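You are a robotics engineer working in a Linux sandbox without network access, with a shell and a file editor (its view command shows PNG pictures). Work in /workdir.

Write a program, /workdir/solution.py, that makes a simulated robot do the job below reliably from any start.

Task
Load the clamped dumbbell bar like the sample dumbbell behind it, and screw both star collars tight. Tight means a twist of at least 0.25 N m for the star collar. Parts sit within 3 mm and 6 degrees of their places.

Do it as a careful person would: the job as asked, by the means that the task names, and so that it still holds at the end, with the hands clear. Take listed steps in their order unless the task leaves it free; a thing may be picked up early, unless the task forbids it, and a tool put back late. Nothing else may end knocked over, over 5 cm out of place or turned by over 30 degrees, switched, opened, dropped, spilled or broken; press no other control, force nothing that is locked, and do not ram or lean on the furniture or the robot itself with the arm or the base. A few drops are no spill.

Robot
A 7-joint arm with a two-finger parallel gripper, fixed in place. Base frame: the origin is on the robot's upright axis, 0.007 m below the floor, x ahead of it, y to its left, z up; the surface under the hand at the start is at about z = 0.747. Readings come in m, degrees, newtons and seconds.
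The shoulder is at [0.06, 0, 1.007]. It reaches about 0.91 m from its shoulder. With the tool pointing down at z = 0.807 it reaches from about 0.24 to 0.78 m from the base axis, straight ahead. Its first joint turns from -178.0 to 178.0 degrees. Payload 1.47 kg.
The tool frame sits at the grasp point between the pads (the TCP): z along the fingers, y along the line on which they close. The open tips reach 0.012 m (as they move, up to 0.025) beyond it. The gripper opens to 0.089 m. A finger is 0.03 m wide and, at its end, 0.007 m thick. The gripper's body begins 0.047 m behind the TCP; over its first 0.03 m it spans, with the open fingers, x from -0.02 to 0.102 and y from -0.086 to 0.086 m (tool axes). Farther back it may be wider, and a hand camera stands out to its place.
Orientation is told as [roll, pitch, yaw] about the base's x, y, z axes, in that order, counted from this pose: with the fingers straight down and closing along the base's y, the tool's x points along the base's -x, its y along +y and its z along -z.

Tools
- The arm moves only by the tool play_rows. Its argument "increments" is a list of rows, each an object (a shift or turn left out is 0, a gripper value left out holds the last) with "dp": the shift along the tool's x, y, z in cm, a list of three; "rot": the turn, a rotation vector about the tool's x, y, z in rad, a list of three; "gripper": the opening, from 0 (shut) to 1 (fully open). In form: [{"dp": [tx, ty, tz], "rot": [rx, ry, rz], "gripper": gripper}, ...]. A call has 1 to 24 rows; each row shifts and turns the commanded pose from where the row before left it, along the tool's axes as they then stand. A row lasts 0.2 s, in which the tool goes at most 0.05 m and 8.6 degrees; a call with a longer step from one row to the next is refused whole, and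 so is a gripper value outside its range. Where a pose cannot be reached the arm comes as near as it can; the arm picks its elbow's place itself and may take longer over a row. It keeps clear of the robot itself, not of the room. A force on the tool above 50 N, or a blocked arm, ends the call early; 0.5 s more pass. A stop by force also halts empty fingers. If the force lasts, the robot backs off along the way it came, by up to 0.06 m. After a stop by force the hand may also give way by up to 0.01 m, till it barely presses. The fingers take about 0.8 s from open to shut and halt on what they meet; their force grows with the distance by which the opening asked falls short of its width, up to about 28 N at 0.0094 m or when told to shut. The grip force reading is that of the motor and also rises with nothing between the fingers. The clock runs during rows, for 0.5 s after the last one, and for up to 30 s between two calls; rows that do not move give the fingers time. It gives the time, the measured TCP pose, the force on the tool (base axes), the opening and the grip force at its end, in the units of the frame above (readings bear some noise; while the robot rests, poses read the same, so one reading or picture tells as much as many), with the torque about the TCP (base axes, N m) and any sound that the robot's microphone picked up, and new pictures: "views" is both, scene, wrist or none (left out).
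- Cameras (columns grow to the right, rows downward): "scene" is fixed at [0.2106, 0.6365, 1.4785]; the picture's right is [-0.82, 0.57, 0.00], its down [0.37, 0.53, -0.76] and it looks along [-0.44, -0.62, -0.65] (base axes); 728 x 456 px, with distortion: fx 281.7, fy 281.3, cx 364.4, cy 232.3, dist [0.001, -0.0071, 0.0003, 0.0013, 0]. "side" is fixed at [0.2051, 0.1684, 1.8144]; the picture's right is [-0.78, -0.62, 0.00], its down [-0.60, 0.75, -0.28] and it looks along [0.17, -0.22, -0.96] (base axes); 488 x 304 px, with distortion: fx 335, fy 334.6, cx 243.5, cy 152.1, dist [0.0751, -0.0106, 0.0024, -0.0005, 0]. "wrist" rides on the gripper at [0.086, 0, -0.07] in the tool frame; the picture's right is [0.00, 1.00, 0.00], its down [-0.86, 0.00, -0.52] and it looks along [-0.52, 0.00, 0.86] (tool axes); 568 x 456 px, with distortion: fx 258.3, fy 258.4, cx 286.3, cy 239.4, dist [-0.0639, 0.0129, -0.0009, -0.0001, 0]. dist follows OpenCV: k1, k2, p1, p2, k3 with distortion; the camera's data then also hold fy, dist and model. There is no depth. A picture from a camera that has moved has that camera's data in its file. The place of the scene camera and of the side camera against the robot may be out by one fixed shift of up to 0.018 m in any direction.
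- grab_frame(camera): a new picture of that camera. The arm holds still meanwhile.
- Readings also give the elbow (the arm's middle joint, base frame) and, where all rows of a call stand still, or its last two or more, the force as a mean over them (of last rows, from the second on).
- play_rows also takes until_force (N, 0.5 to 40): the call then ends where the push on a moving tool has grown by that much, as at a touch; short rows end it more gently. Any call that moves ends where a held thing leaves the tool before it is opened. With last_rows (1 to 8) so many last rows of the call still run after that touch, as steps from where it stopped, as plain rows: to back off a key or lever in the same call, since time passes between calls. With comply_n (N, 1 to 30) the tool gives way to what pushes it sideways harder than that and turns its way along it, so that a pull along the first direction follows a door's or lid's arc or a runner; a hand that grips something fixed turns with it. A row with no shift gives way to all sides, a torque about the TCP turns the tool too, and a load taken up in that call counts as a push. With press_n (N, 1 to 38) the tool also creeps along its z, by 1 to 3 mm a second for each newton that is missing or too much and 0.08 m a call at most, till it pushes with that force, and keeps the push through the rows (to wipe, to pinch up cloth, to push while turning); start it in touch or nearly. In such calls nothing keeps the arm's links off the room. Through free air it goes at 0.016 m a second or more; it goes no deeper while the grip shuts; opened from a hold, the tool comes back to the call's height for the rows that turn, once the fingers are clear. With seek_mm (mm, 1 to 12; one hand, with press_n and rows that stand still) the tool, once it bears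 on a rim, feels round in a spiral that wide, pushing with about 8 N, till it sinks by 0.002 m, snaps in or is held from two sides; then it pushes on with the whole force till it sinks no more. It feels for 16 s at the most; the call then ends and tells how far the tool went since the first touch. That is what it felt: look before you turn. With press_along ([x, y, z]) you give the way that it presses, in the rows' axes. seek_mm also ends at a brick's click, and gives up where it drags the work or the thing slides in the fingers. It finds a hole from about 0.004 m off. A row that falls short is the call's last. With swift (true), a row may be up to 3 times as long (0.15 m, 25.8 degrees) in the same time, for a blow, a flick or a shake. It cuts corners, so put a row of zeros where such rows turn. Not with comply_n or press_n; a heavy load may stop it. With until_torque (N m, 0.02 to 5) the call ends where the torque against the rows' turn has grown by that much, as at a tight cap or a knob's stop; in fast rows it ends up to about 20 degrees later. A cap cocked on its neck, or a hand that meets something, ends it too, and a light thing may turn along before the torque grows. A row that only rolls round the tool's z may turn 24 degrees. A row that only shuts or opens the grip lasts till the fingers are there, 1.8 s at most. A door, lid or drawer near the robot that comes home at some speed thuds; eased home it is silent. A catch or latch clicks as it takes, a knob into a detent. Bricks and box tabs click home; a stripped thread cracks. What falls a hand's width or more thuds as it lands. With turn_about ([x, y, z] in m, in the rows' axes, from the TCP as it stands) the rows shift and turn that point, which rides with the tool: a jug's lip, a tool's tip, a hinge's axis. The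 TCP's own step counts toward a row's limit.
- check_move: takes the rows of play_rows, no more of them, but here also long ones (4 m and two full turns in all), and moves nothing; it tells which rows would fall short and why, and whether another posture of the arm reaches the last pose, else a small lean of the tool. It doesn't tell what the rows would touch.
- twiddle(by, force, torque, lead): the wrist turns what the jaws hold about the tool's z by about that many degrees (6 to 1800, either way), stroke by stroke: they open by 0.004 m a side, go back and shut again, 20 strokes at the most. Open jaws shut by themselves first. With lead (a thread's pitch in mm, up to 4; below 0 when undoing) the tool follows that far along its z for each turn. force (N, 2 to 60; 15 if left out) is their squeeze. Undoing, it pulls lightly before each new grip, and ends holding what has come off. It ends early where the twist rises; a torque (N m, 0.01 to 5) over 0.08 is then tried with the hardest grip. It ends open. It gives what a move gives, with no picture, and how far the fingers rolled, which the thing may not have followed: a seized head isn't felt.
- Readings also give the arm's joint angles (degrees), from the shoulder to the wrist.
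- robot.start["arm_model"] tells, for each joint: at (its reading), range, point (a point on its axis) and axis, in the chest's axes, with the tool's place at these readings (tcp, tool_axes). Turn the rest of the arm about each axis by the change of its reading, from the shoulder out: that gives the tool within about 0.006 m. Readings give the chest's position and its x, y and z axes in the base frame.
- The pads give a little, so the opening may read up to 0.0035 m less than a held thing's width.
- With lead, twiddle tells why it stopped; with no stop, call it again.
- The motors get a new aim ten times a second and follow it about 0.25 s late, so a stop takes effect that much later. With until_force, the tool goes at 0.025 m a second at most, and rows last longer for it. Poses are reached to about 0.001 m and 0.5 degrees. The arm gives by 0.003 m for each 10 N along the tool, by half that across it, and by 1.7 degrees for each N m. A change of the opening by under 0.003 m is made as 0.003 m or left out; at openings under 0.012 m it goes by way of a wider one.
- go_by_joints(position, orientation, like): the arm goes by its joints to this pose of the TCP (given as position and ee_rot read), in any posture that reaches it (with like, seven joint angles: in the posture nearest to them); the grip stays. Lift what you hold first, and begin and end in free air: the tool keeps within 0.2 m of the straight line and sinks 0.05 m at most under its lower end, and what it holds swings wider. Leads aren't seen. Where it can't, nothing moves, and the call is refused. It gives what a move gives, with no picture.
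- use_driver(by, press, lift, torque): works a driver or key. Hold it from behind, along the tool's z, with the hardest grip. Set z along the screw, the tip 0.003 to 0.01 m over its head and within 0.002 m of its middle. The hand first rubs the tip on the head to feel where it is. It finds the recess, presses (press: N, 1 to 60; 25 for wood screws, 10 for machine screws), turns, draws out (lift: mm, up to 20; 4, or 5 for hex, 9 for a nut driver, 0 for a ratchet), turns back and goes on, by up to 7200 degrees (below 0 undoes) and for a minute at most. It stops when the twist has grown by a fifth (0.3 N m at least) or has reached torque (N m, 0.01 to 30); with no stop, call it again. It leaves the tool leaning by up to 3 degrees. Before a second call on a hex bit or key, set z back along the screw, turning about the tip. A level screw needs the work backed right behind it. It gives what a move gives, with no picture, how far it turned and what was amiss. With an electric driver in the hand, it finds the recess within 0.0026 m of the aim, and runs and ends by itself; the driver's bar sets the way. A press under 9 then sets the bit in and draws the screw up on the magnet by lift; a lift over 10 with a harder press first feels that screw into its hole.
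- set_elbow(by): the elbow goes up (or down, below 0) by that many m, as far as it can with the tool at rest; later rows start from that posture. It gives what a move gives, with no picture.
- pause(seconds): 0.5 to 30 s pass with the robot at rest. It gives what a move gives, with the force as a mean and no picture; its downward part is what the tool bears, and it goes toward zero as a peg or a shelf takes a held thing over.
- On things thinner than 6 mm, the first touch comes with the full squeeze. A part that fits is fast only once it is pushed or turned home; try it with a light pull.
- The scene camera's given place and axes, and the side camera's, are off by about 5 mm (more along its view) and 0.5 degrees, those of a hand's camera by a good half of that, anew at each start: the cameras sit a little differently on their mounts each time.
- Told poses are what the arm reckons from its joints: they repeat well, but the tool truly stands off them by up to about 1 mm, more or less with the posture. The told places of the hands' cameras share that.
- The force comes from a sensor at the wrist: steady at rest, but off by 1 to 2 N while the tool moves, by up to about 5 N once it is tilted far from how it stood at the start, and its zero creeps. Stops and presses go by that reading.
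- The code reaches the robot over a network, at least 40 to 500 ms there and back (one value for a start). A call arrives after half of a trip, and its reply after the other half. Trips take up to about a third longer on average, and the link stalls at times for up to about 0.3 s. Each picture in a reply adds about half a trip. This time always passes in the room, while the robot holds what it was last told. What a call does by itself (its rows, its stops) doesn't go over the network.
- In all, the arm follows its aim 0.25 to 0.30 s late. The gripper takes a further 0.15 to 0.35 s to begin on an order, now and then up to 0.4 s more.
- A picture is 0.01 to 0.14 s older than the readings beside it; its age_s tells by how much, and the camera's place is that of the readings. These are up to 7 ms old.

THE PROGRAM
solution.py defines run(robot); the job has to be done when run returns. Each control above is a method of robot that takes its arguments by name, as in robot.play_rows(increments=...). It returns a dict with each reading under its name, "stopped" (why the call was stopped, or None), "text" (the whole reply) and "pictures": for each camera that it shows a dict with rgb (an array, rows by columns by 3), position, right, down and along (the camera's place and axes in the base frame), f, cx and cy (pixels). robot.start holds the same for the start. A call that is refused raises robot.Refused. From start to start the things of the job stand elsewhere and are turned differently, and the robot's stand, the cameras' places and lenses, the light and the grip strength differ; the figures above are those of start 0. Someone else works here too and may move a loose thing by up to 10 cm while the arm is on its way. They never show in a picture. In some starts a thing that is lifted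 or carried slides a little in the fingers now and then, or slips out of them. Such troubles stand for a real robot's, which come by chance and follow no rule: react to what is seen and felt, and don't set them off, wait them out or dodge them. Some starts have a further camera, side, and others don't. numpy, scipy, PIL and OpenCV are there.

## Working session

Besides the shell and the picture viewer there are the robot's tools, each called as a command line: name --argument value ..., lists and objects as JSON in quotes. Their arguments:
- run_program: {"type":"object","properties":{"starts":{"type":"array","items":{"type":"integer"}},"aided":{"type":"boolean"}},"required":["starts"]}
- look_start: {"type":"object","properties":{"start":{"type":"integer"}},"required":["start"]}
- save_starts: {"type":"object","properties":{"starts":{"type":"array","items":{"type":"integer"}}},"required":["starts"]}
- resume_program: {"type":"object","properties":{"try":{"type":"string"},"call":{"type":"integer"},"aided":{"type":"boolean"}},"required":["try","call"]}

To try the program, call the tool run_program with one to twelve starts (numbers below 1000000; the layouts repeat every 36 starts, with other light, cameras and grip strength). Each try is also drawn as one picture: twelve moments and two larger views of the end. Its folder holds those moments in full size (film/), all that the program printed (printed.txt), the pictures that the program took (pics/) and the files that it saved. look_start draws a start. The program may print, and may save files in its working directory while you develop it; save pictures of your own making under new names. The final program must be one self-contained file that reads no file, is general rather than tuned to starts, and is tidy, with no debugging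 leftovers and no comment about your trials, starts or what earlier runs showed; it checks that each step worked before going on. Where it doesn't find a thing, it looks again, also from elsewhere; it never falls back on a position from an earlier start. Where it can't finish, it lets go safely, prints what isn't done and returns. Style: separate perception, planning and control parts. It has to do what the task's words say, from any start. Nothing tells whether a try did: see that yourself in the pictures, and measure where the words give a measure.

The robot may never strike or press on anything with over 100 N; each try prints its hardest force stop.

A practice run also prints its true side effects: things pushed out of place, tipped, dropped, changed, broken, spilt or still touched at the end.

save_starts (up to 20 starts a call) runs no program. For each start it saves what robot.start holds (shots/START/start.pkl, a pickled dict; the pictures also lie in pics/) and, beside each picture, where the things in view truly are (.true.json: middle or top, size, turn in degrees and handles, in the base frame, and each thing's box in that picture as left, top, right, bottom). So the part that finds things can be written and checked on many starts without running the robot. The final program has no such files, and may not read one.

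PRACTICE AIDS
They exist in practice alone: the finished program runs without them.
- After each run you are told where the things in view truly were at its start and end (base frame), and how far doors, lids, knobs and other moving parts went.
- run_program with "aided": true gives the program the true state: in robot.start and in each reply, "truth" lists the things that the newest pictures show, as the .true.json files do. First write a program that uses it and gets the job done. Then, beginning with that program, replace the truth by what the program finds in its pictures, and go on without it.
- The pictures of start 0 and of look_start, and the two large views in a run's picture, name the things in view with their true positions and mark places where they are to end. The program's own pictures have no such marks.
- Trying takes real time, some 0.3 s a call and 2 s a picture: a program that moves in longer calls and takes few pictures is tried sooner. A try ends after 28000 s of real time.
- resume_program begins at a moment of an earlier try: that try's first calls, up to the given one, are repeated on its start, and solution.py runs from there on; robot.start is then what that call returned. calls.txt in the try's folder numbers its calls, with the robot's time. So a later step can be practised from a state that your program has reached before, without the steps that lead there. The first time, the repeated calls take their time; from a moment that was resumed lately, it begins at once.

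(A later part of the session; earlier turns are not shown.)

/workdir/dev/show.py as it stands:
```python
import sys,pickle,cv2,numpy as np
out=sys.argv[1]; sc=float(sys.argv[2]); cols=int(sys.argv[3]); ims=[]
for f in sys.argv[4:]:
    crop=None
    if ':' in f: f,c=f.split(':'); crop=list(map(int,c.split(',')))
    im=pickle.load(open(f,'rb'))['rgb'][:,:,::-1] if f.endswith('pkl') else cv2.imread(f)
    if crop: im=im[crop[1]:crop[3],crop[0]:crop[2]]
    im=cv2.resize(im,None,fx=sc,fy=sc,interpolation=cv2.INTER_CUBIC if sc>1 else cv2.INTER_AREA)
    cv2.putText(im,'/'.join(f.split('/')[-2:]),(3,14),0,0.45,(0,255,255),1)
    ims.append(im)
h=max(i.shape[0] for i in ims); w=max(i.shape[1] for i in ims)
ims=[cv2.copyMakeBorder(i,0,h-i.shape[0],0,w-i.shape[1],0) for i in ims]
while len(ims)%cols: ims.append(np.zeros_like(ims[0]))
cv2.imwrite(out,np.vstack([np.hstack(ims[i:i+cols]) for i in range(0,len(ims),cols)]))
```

run_program --starts '[23]' --aided true

```text
start 23: the program ran to its end; ended at 126 s after 83 calls; force stops 0; side effects: none; picture: runs/005_start23/film.png
truly, at the start (base frame, m): red weight plate middle [0.225, 0.42, 0.795], turned 43.0 degrees; red weight plate middle [0.135, 0.516, 0.795], turned 43.0 degrees; blue weight plate middle [0.285, 0.356, 0.785], turned 43.0 degrees; blue weight plate middle [0.165, 0.484, 0.785], turned 43.0 degrees; yellow weight plate middle [0.255, 0.388, 0.777], turned 43.0 degrees; red weight plate middle [0.398, 0.189, 0.795], turned 53.0 degrees; red weight plate middle [0.504, 0.11, 0.795], turned 53.0 degrees; blue weight plate middle [0.363, 0.215, 0.785], turned 53.0 degrees; blue weight plate middle [0.469, 0.136, 0.785], turned 53.0 degrees; yellow weight plate middle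 [0.54, 0.084, 0.777], turned 53.0 degrees; star collar middle [0.195, 0.452, 0.776], turned -46.0 degrees; star collar middle [0.434, 0.163, 0.776], turned -35.0 degrees; sample dumbbell middle [0.599, 0.35, 0.787], turned -54.0 degrees; slotted plate holder middle [0.21, 0.436, 0.753], turned -47.0 degrees; slotted plate holder middle [0.451, 0.149, 0.753], turned -37.0 degrees
truly, at the end (base frame, m): red weight plate middle [0.225, 0.42, 0.795], turned 43.0 degrees; red weight plate middle [0.135, 0.516, 0.795], turned 43.0 degrees; blue weight plate middle [0.285, 0.356, 0.785], turned 43.0 degrees; blue weight plate middle [0.165, 0.484, 0.785], turned 43.0 degrees; yellow weight plate middle [0.255, 0.388, 0.777], turned 43.0 degrees; red weight plate middle [0.398, 0.189, 0.795], turned 53.0 degrees; red weight plate middle [0.504, 0.11, 0.795], turned 53.0 degrees; blue weight plate middle [0.363, 0.215, 0.785], turned 53.0 degrees; blue weight plate middle [0.469, 0.136, 0.785], turned 53.0 degrees; yellow weight plate middle [0.54, 0.084, 0.777], turned 53.0 degrees; star collar middle [0.195, 0.452, 0.776], turned -46.0 degrees; star collar middle [0.434, 0.163, 0.776], turned -35.0 degrees; slotted plate holder middle [0.21, 0.436, 0.753], turned -47.0 degrees; sample dumbbell middle [0.599, 0.35, 0.787], turned -54.0 degrees; slotted plate holder middle [0.451, 0.149, 0.753], turned -37.0 degrees
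.1, 0.0, -52.9] F [0.1, 0.1, 0.0] T [-0.01, 0.0, -0.01] w 0.012 0.0
touch stopped in row 7: the force on the tool changed by as much as was asked; the commanded pose now lies on the row's line, as far along as the tool got [0.3058, 0.5175, 0.765] [0.0, -0.2, 0.5]
pause table 0.130000 t 99.5 [0.3059, 0.5177, 0.765] [0.0, 0.0, -52.9] F [0.0, 0.1, 0.0] T [-0.01, 0.0, 0.0] w 0.012 0.1
t=100.7 err mm [-0.3  0.3 -0.1] deg [-0.1 -0.   0.1] F [0.0, 0.0, 0.1] T [0.0, 0.0, -0.01] w 0.012 [75.2, 80.0, -55.5, 32.0, -124.8, -81.4, 101.9]
grip 0.35 t 102.1 w 0.0308 ff 0.0 F [0.1, -0.1, 0.2] T [0.02, 0.02, -0.01]
pause  t 103.4 [0.3054, 0.518, 0.7747] [0.0, 0.0, -52.8] F [0.2, -0.1, 0.0] T [0.01, 0.02, -0.01] w 0.0308 0.2
touch stopped in row 8: the force on the tool changed by as much as was asked; the commanded pose now lies on the row's line, as far along as the tool got [0.3057, 0.5179, 0.7649] [0.0, 0.0, 0.7]
pause table 0.350000 t 107.5 [0.3058, 0.5181, 0.7649] [0.0, 0.0, -52.8] F [0.1, 0.2, 0.2] T [-0.04, 0.01, -0.01] w 0.0308 0.0
t=108.5 err mm [-0.1 -0.1 -0.2] deg [0.  0.  0.1] F [-0.1, 0.0, 0.0] T [0.01, -0.01, -0.01] w 0.0308 [75.5, 79.7, -55.6, 33.0, -124.8, -81.2, 101.4]
grip 0.56 t 110.0 w 0.0499 ff 0.1 F [-0.1, 0.0, 0.0] T [0.01, -0.02, -0.01]
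pause  t 111.3 [0.3054, 0.5178, 0.7747] [0.0, 0.0, -52.8] F [-0.1, 0.0, 0.0] T [0.01, -0.01, -0.01] w 0.0499 0.1
touch stopped in row 8: the force on the tool changed by as much as was asked; the commanded pose now lies on the row's line, as far along as the tool got [0.3051, 0.5179, 0.7625] [-0.1, -0.1, 0.5]
pause table 0.560000 t 115.5 [0.3052, 0.518, 0.7625] [0.0, 0.0, -52.8] F [0.1, -0.1, 0.4] T [0.0, 0.0, 0.0] w 0.0499 0.0
t=116.7 err mm [ 0.3 -0.3  0.5] deg [ 0.  0. -0.] F [0.0, 0.2, -0.2] T [-0.02, -0.01, -0.01] w 0.0499 [75.5, 79.7, -55.8, 33.0, -124.6, -81.3, 101.3]
grip 0.75 t 118.3 w 0.0667 ff 0.0 F [0.1, 0.0, -0.1] T [0.0, 0.0, -0.01]
pause  t 119.6 [0.3058, 0.5173, 0.7752] [0.0, 0.0, -52.8] F [0.0, -0.1, -0.2] T [0.01, 0.0, 0.0] w 0.0667 0.2
touch stopped in row 10: the force on the tool changed by as much as was asked; the commanded pose now lies on the row's line, as far along as the tool got [0.3063, 0.5172, 0.7595] [0.0, -0.3, 0.6]
pause table 0.750000 t 124.2 [0.3064, 0.5172, 0.7595] [0.0, 0.0, -52.8] F [0.2, 0.1, 0.4] T [-0.01, 0.02, 0.0] w 0.0667 0.0
t=125.9 err mm [ -1.1  -2.  -94.8] deg [-0.3  0.2 -0.3] F [0.1, 0.0, 0.1] T [0.0, 0.0, 0.0] w 0.0667 [73.1, 77.9, -64.9, 24.6, -117.6, -90.7, 103.4]
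```

```bash
cd /workdir; D=$(ls -d runs/* | tail -1); cat $D/printed.txt | cut -c1-220; python3 dev/show.py tmp/a.png 1 3 $D/bar?.pkl $D/grip.pkl $D/fing*.pkl
```

```text
[ 0.79652992  0.60459911 -0.        ] [0.79652992 0.60459911 0.        ]
time_s: 3.6
position: [0.3592, 0.2826, 1.0374]
ee_rot: [0.0, 0.1, -142.8]
wrist_force: [0.0, 0.3, 0.2]
torque: [-0.03, 0.0, -0.02]
width: 0.0888
finger_force: 0.0
joint angles: [37.8, -13.2, 5.0, 119.2, 1.2, 73.8, 5.2]
elbow: [0.0441, -0.0061, 1.3039]
chest position: [-0.0002, 0.0, 1.007]
chest axes: [[1.0, 0.0, 0.0], [0.0, 1.0, 0.0], [0.0, 0.0, 1.0]]
t=5.2 err mm [-0.8 -0.6 -0.4] deg [-0.2 -0.3 -0. ] F [0.2, 0.0, 0.1] T [0.0, 0.01, 0.02] w 0.0888 [38.4, -17.4, 4.6, 144.7, -4.9, 22.3, 10.2]
pause  t 6.5 [0.4086, 0.3194, 0.9816] [0.1, 30.7, -142.9] F [0.0, 0.0, -0.1] T [0.01, 0.0, 0.0] w 0.0888 0.1
t=8.6 err mm [0.4 0.7 1. ] deg [-0.   0.2  0. ] F [0.1, 0.1, 0.4] T [-0.01, 0.01, -0.01] w 0.0888 [38.8, 15.7, 3.4, 94.7, -1.0, 69.4, 5.2]
pause  t 9.9 [0.4733, 0.3691, 0.9817] [0.0, 0.3, -142.8] F [0.0, 0.0, 0.0] T [0.0, 0.0, 0.0] w 0.0888 0.0
t=14.0 err mm [-0.4  0.1 -0.2] deg [0.14 0.   0.15] F [0.0, 0.3, 0.0] T [-0.02, 0.0, -0.03] w 0.0888 [75.2, -34.5, -38.4, 161.4, -137.7, 21.0, 123.9]
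pause  t 15.3 [0.3569, 0.2792, 0.9462] [-0.3, 60.0, -143.1] F [0.0, 0.2, -0.3] T [0.02, -0.02, -0.02] w 0.0888 0.1
t=19.0 err mm [-0.6  0.  -0.7] deg [ 0.23 -0.2  -0.1 ] F [0.3, 0.0, -0.1] T [0.01, 0.03, 0.01] w 0.0888 [61.8, 48.3, -58.3, 64.1, -126.3, -90.6, 74.0]
pause  t 20.3 [0.437, 0.3469, 0.987] [0.0, 15.0, -62.8] F [-0.1, 0.0, 0.0] T [0.0, -0.01, -0.01] w 0.0888 0.1
t=24.5 err mm [-2.5  2.1  0.3] deg [ 11.81   0.17 -44.61] F [0.0, 0.1, 0.0] T [-0.01, 0.0, 0.01] w 0.0888 [85.5, 72.7, -108.2, 81.4, -104.3, -94.7, 175.4]
pause  t 25.8 [0.4395, 0.3414, 0.9874] [0.1, 15.1, -176.5] F [0.1, 0.0, 0.0] T [-0.01, 0.01, 0.0] w 0.0888 0.0
camera side 1.0000000000000002
t=30.3 err mm [ 0.8  0.3 -0.6] deg [-0.1 -0.1  0.1] F [0.0, 0.1, 0.1] T [0.0, -0.01, 0.0] w 0.0453 [76.4, 61.8, -67.9, 51.9, -125.3, -91.6, 82.5]
pause  t 31.6 [0.3699, 0.4344, 0.9363] [0.1, -0.1, -53.1] F [0.0, 0.0, 0.1] T [0.0, 0.0, 0.0] w 0.0453 0.1
pause  t 32.9 [0.3699, 0.4344, 0.9363] [0.1, -0.1, -53.1] F [-0.1, 0.0, 0.2] T [0.0, -0.02, 0.0] w 0.0453 0.1
t=34.3 err mm [-0.2 -0.3  0.1] deg [ 0.2  0.1 -0.2] F [-0.1, -0.1, 0.3] T [0.02, -0.01, 0.0] w 0.0453 [80.4, 65.0, -64.7, 64.4, -123.7, -80.6, 77.2]
pause  t 35.6 [0.3691, 0.4337, 0.8491] [-0.2, 0.1, -52.6] F [0.0, -0.1, 0.2] T [0.01, -0.01, 0.0] w 0.0453 0.1
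grip 0 t 37.7 w 0.0244 ff 27.7 F [4.5, 5.1, 0.2] T [0.24, -0.57, -0.2]
pause bar grip t 39.1 [0.3712, 0.4352, 0.8492] [0.2, 0.1, -52.6] F [5.7, 5.4, 0.1] T [0.18, -0.1, -0.1] w 0.0244 28.3
time_s: 40.9
position: [0.3712, 0.4352, 0.8492]
ee_rot: [0.2, 0.1, -52.5]
wrist_force: [5.9, 5.3, 0.4]
mean force: [5.44, 5.28, 0.36]
torque: [-0.06, 0.21, 0.29]
width: 0.0244
finger_force: 28.2
joint angles: [80.3, 65.1, -64.7, 64.2, -123.6, -80.3, 77.2]
elbow: [0.1529, 0.263, 1.1102]
joints allow a turn about the tool's z of: [100.0, -280.0]
chest position: [-0.0001, 0.0001, 1.007]
chest axes: [[1.0, 0.0, -0.0001], [0.0, 1.0, -0.0001], [0.0001, 0.0001, 1.0]]
grip 0.5 t 42.9 w 0.0439 ff 0.0 F [-0.1, 0.0, 0.2] T [0.0, -0.02, 0.01]
pause  t 44.2 [0.3712, 0.4352, 0.8491] [0.2, 0.1, -52.5] F [-0.1, 0.1, 0.0] T [-0.01, -0.02, 0.0] w 0.0439 0.2
t=45.3 err mm [-2.9 -0.8  0.1] deg [0.4 0.  0.2] F [-0.2, 0.2, -0.3] T [-0.01, -0.02, 0.0] w 0.0439 [79.9, 63.0, -66.2, 61.0, -125.1, -85.0, 79.4]
grip 0 t 47.1 w 0.0 ff 14.9 F [-0.1, -0.1, -0.2] T [0.02, -0.02, 0.0]
pause  t 48.4 [0.3671, 0.4329, 0.8869] [-0.4, -0.1, -53.1] F [-0.1, -0.1, -0.1] T [0.02, -0.02, 0.0] w 0.0 14.8
touch stopped in row 10: the force on the tool changed by as much as was asked; the commanded pose now lies on the row's line, as far along as the tool got [0.3668, 0.4325, 0.8713] [0.1, -0.3, 0.6]
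time_s: 51.2
position: [0.3668, 0.4325, 0.8713]
ee_rot: [-0.4, 0.0, -53.0]
wrist_force: [0.1, -0.3, 0.6]
torque: [0.01, 0.02, 0.0]
width: 0.0
finger_force: 15.6
joint angles: [80.4, 63.6, -65.6, 63.0, -124.8, -83.1, 78.6]
elbow: [0.1531, 0.2601, 1.118]
joints allow a turn about the tool's z of: [100.0, -280.0]
chest position: [-0.0002, 0.0, 1.007]
chest axes: [[1.0, 0.0, 0.0], [0.0, 1.0, 0.0], [0.0, 0.0, 1.0]]
stopped in row 10: the force on the tool changed by as much as was asked; the commanded pose now lies on the row's line, as far along as the tool got
pause top t 52.5 [0.367, 0.4325, 0.8713] [-0.4, -0.1, -53.1] F [0.1, -0.1, 0.4] T [0.02, 0.02, 0.0] w 0.0 15.0
pause  t 54.9 [0.367, 0.4325, 0.8713] [-0.4, 0.0, -53.1] F [0.0, -0.3, 2.8] T [0.05, 0.03, 0.01] w 0.0 15.2
pause  t 57.2 [0.367, 0.4324, 0.8713] [-0.4, 0.0, -53.0] F [-0.2, -0.6, 4.5] T [0.05, 0.05, 0.01] w 0.0 15.0
pause  t 59.5 [0.367, 0.4325, 0.8712] [-0.4, 0.0, -53.1] F [-0.4, -2.6, 6.4] T [0.05, 0.05, 0.02] w 0.0 14.9
t=60.7 err mm [ 0.2  0.5 -3.3] deg [-0.1 -0.1 -0.2] F [0.0, -0.1, 0.0] T [0.02, 0.01, 0.0] w 0.0 [79.3, 62.8, -66.4, 59.6, -125.3, -85.5, 79.5]
t=61.9 err mm [-0.3 -0.2  0.6] deg [-0.  -0.3 -0.1] F [0.3, -0.4, -0.5] T [0.05, 0.02, 0.0] w 0.0 [76.2, 69.3, -66.0, 38.7, -121.5, -92.2, 94.0]
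t=63.2 err mm [-0.8  0.2  0.1] deg [ 0.1  0.6 -0.3] F [0.1, -0.1, 0.5] T [0.01, 0.0, 0.0] w 0.0 [80.5, 70.7, -63.8, 50.7, -120.9, -83.7, 88.6]
pause  t 64.5 [0.3292, 0.4859, 0.8369] [-0.2, 0.6, -52.6] F [0.0, 0.0, 0.0] T [0.0, 0.01, 0.0] w 0.0 15.3
touch stopped in row 13: the force on the tool changed by as much as was asked; the commanded pose now lies on the row's line, as far along as the tool got [0.3417, 0.4708, 0.8365] [-0.3, 0.3, 0.2]
pause tip t 69.1 [0.3416, 0.4708, 0.8363] [-0.2, 0.6, -52.6] F [-0.1, 0.1, 0.0] T [-0.01, -0.01, -0.01] w 0.0 15.4
pause  t 71.4 [0.3414, 0.4706, 0.8363] [-0.2, 0.6, -52.5] F [-0.6, 2.5, -0.1] T [-0.03, 0.0, 0.02] w 0.0 15.0
pause  t 73.7 [0.3414, 0.4706, 0.8363] [-0.2, 0.6, -52.4] F [-2.5, 3.4, 0.0] T [-0.04, -0.04, 0.0] w 0.0 15.0
t=75.5 err mm [ 2.  -1.7  0.1] deg [-0.1 -0.   0.4] F [-0.2, 0.1, -0.3] T [-0.01, -0.01, -0.01] w 0.0 [80.1, 71.8, -64.3, 47.6, -120.8, -84.5, 91.5]
t=77.3 err mm [-0.8  0.1 -0.6] deg [-0.  -0.1 -0.2] F [0.1, -0.1, 0.0] T [0.03, 0.01, 0.0] w 0.0 [79.2, 69.7, -65.1, 46.3, -121.7, -87.4, 90.9]
pause  t 78.5 [0.3294, 0.4859, 0.8663] [0.0, -0.1, -52.7] F [0.1, -0.1, 0.0] T [0.01, 0.01, -0.01] w 0.0 15.0
touch stopped in row 13: the force on the tool changed by as much as was asked; the commanded pose now lies on the row's line, as far along as the tool got [0.3415, 0.4703, 0.8667] [-0.2, 0.6, -0.2]
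pause tip high t 83.2 [0.3414, 0.4703, 0.8667] [0.0, -0.1, -52.7] F [-0.1, 0.5, 0.0] T [0.01, 0.0, 0.0] w 0.0 15.3
t=84.3 err mm [-0.1 -0.  -0.4] deg [ 0.1 -0.2  0.1] F [0.4, 0.0, 0.3] T [0.02, 0.06, -0.02] w 0.0 [74.8, 73.9, -65.4, 32.1, -119.4, -91.4, 98.9]
t=85.7 err mm [0.2 0.2 0.7] deg [ 0.  -0.1  0.1] F [0.1, -0.1, 0.3] T [0.02, 0.01, -0.01] w 0.0 [75.5, 81.7, -64.1, 30.4, -116.8, -84.7, 101.2]
pause  t 86.9 [0.3062, 0.518, 0.7825] [0.0, -0.1, -52.9] F [0.1, -0.1, 0.0] T [0.01, 0.02, 0.0] w 0.0 15.2
touch stopped in row 12: the force on the tool changed by as much as was asked; the commanded pose now lies on the row's line, as far along as the tool got [0.3063, 0.5179, 0.7642] [-0.1, -0.2, 0.1]
pause table shut t 91.4 [0.3064, 0.518, 0.7642] [0.1, 0.0, -52.9] F [0.1, -0.1, -0.1] T [0.02, 0.01, 0.0] w 0.0 15.6
t=92.7 err mm [0.5 0.3 0. ] deg [-0.1 -0.   0.1] F [0.2, -0.2, 0.1] T [0.03, 0.01, -0.01] w 0.0 [74.9, 80.1, -55.4, 31.5, -125.0, -81.6, 102.1]
grip 0.13 t 94.2 w 0.012 ff 0.1 F [0.1, 0.1, 0.1] T [-0.01, -0.01, -0.01]
pause  t 95.4 [0.3058, 0.5183, 0.7745] [0.1, 0.0, -52.9] F [0.1, 0.1, 0.0] T [-0.01, 0.0, -0.01] w 0.012 0.0
touch stopped in row 7: the force on the tool changed by as much as was asked; the commanded pose now lies on the row's line, as far along as the tool got [0.3058, 0.5175, 0.765] [0.0, -0.2, 0.5]
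pause table 0.130000 t 99.5 [0.3059, 0.5177, 0.765] [0.0, 0.0, -52.9] F [0.0, 0.1, 0.0] T [-0.01, 0.0, 0.0] w 0.012 0.1
t=100.7 err mm [-0.3  0.3 -0.1] deg [-0.1 -0.   0.1] F [0.0, 0.0, 0.1] T [0.0, 0.0, -0.01] w 0.012 [75.2, 80.0, -55.5, 32.0, -124.8, -81.4, 101.9]
grip 0.35 t 102.1 w 0.0308 ff 0.0 F [0.1, -0.1, 0.2] T [0.02, 0.02, -0.01]
pause  t 103.4 [0.3054, 0.518, 0.7747] [0.0, 0.0, -52.8] F [0.2, -0.1, 0.0] T [0.01, 0.02, -0.01] w 0.0308 0.2
touch stopped in row 8: the force on the tool changed by as much as was asked; the commanded pose now lies on the row's line, as far along as the tool got [0.3057, 0.5179, 0.7649] [0.0, 0.0, 0.7]
pause table 0.350000 t 107.5 [0.3058, 0.5181, 0.7649] [0.0, 0.0, -52.8] F [0.1, 0.2, 0.2] T [-0.04, 0.01, -0.01] w 0.0308 0.0
t=108.5 err mm [-0.1 -0.1 -0.2] deg [0.  0.  0.1] F [-0.1, 0.0, 0.0] T [0.01, -0.01, -0.01] w 0.0308 [75.5, 79.7, -55.6, 33.0, -124.8, -81.2, 101.4]
grip 0.56 t 110.0 w 0.0499 ff 0.1 F [-0.1, 0.0, 0.0] T [0.01, -0.02, -0.01]
pause  t 111.3 [0.3054, 0.5178, 0.7747] [0.0, 0.0, -52.8] F [-0.1, 0.0, 0.0] T [0.01, -0.01, -0.01] w 0.0499 0.1
touch stopped in row 8: the force on the tool changed by as much as was asked; the commanded pose now lies on the row's line, as far along as the tool got [0.3051, 0.5179, 0.7625] [-0.1, -0.1, 0.5]
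pause table 0.560000 t 115.5 [0.3052, 0.518, 0.7625] [0.0, 0.0, -52.8] F [0.1, -0.1, 0.4] T [0.0, 0.0, 0.0] w 0.0499 0.0
t=116.7 err mm [ 0.3 -0.3  0.5] deg [ 0.  0. -0.] F [0.0, 0.2, -0.2] T [-0.02, -0.01, -0.01] w 0.0499 [75.5, 79.7, -55.8, 33.0, -124.6, -81.3, 101.3]
grip 0.75 t 118.3 w 0.0667 ff 0.0 F [0.1, 0.0, -0.1] T [0.0, 0.0, -0.01]
pause  t 119.6 [0.3058, 0.5173, 0.7752] [0.0, 0.0, -52.8] F [0.0, -0.1, -0.2] T [0.01, 0.0, 0.0] w 0.0667 0.2
touch stopped in row 10: the force on the tool changed by as much as was asked; the commanded pose now lies on the row's line, as far along as the tool got [0.3063, 0.5172, 0.7595] [0.0, -0.3, 0.6]
pause table 0.750000 t 124.2 [0.3064, 0.5172, 0.7595] [0.0, 0.0, -52.8] F [0.2, 0.1, 0.4] T [-0.01, 0.02, 0.0] w 0.0667 0.0
t=125.9 err mm [ -1.1  -2.  -94.8] deg [-0.3  0.2 -0.3] F [0.1, 0.0, 0.1] T [0.0, 0.0, 0.0] w 0.0667 [73.1, 77.9, -64.9, 24.6, -117.6, -90.7, 103.4]
```

View /workdir/tmp/a.png

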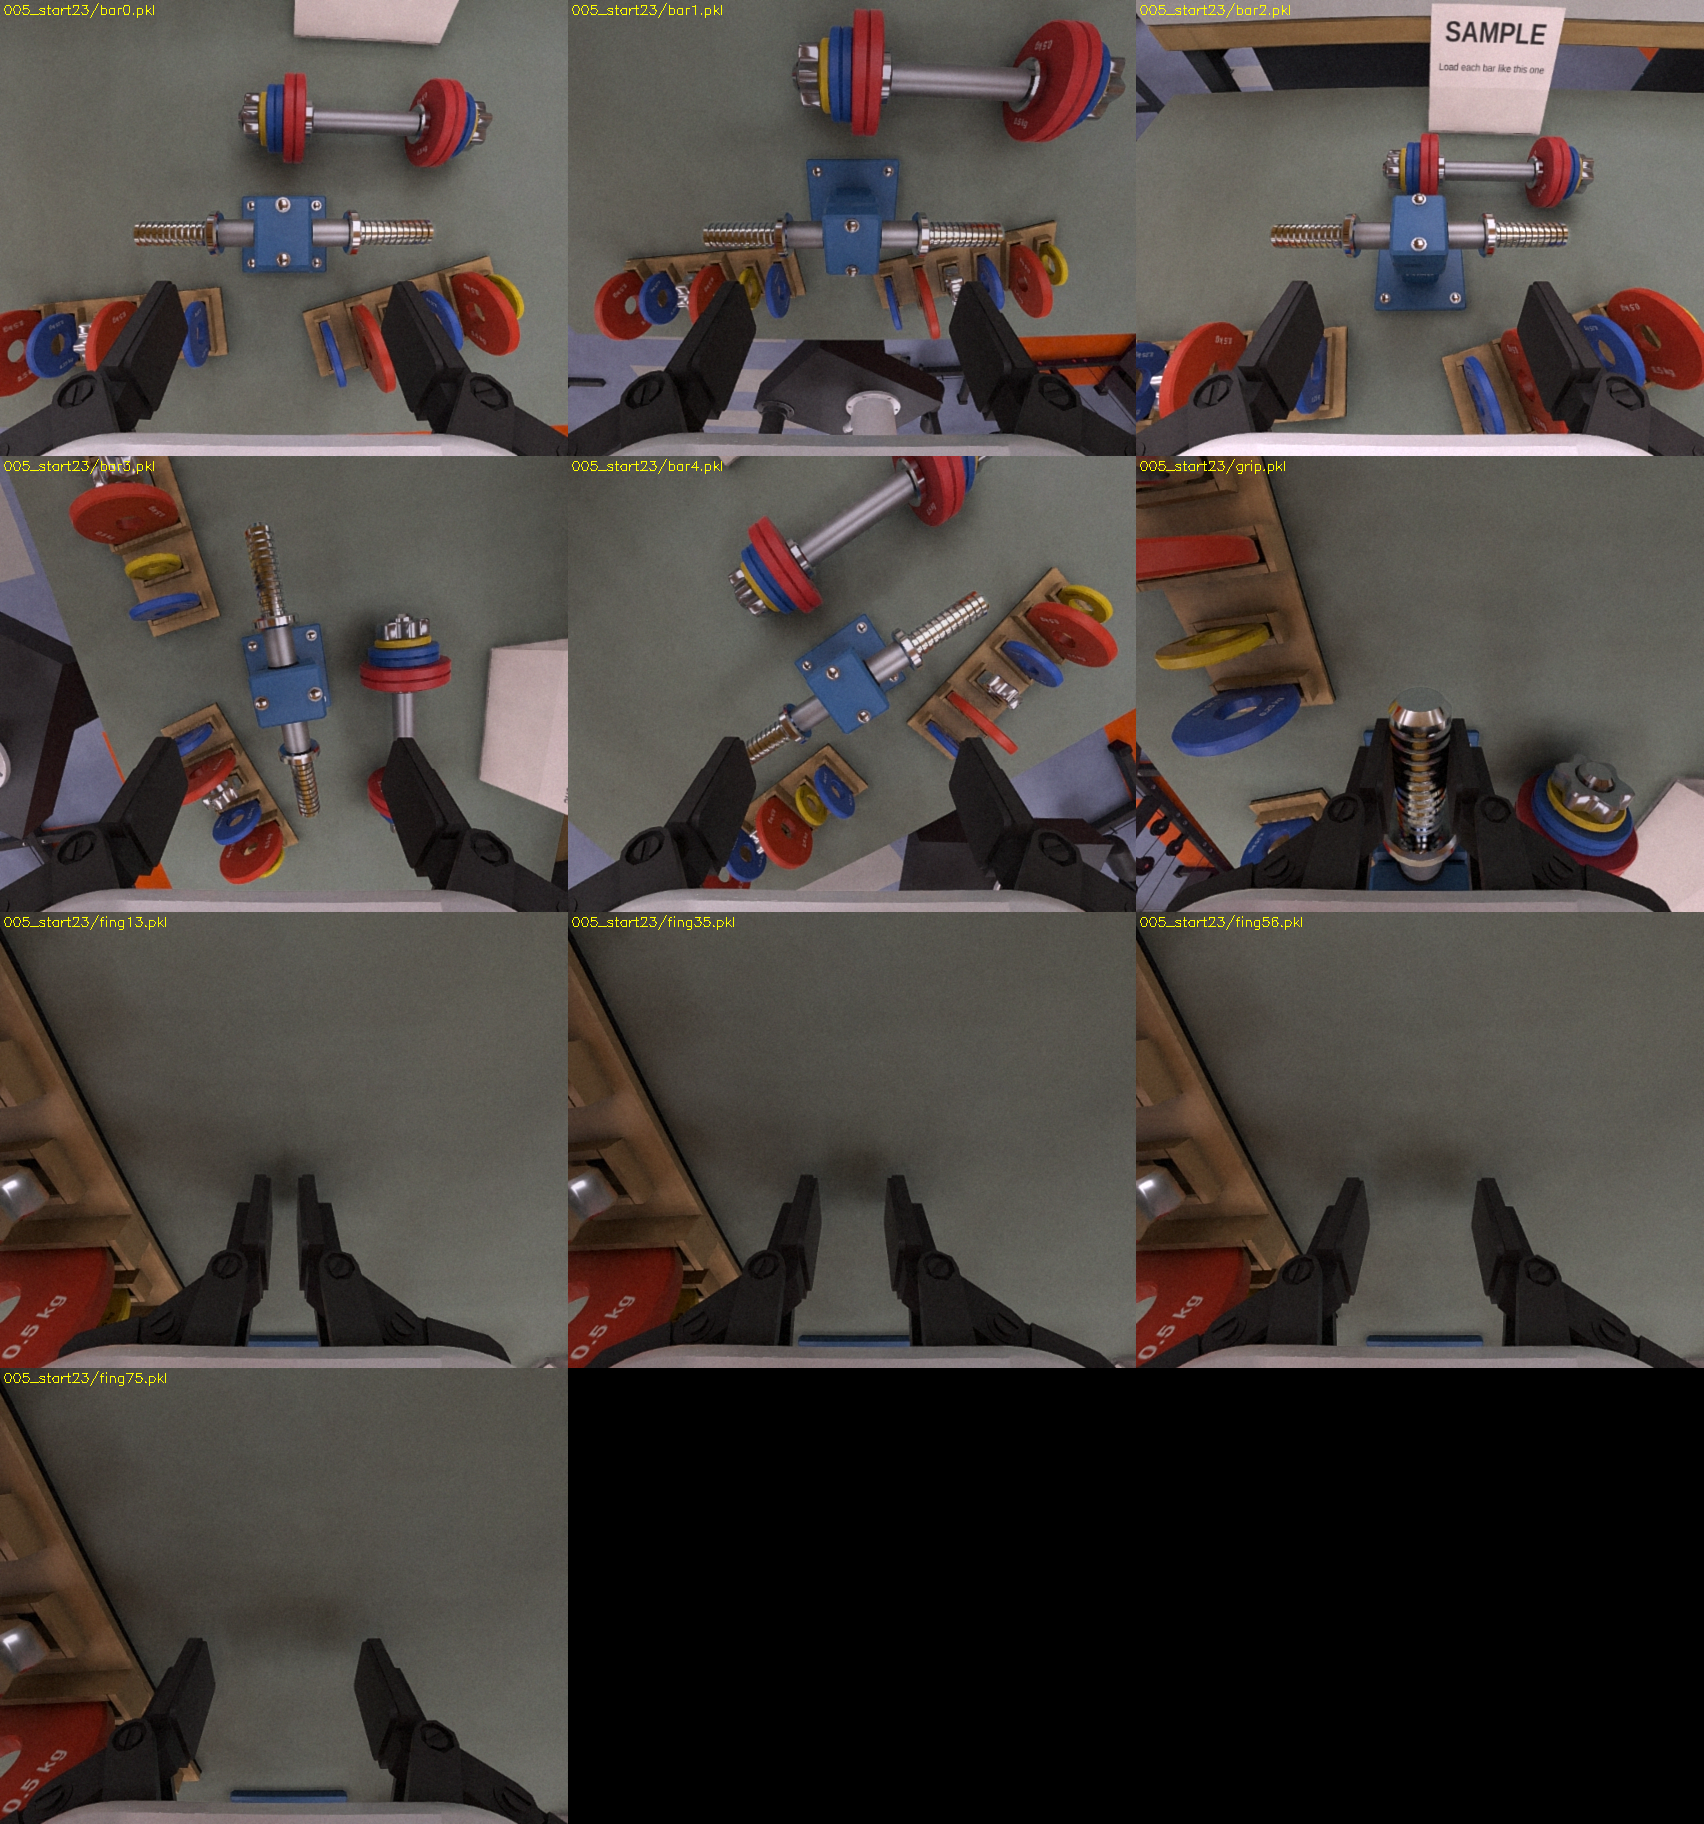

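```bash
cd /workdir; D=runs/005_start23; python3 dev/show.py tmp/a.png 5 3 $D/grip.pkl:400,280,520,400 $D/grip.pkl:225,220,345,340 runs/004_start23/h3.pkl:225,150,345,270 runs/004_start23/h2.pkl:225,175,345,295 runs/004_start23/bar2.pkl:80,10,200,130 $D/bar3.pkl:160,280,280,400 $D/bar4.pkl:375,175,495,295 $D/fing13.pkl:0,220,120,340 $D/fing13.pkl:225,255,345,375;  ls $D/film
```

```text
00_0s.png
01_14s.png
02_25s.png
03_36s.png
04_47s.png
05_58s.png
06_64s.png
07_75s.png
08_90s.png
09_101s.png
10_114s.png
11_126s.png
```

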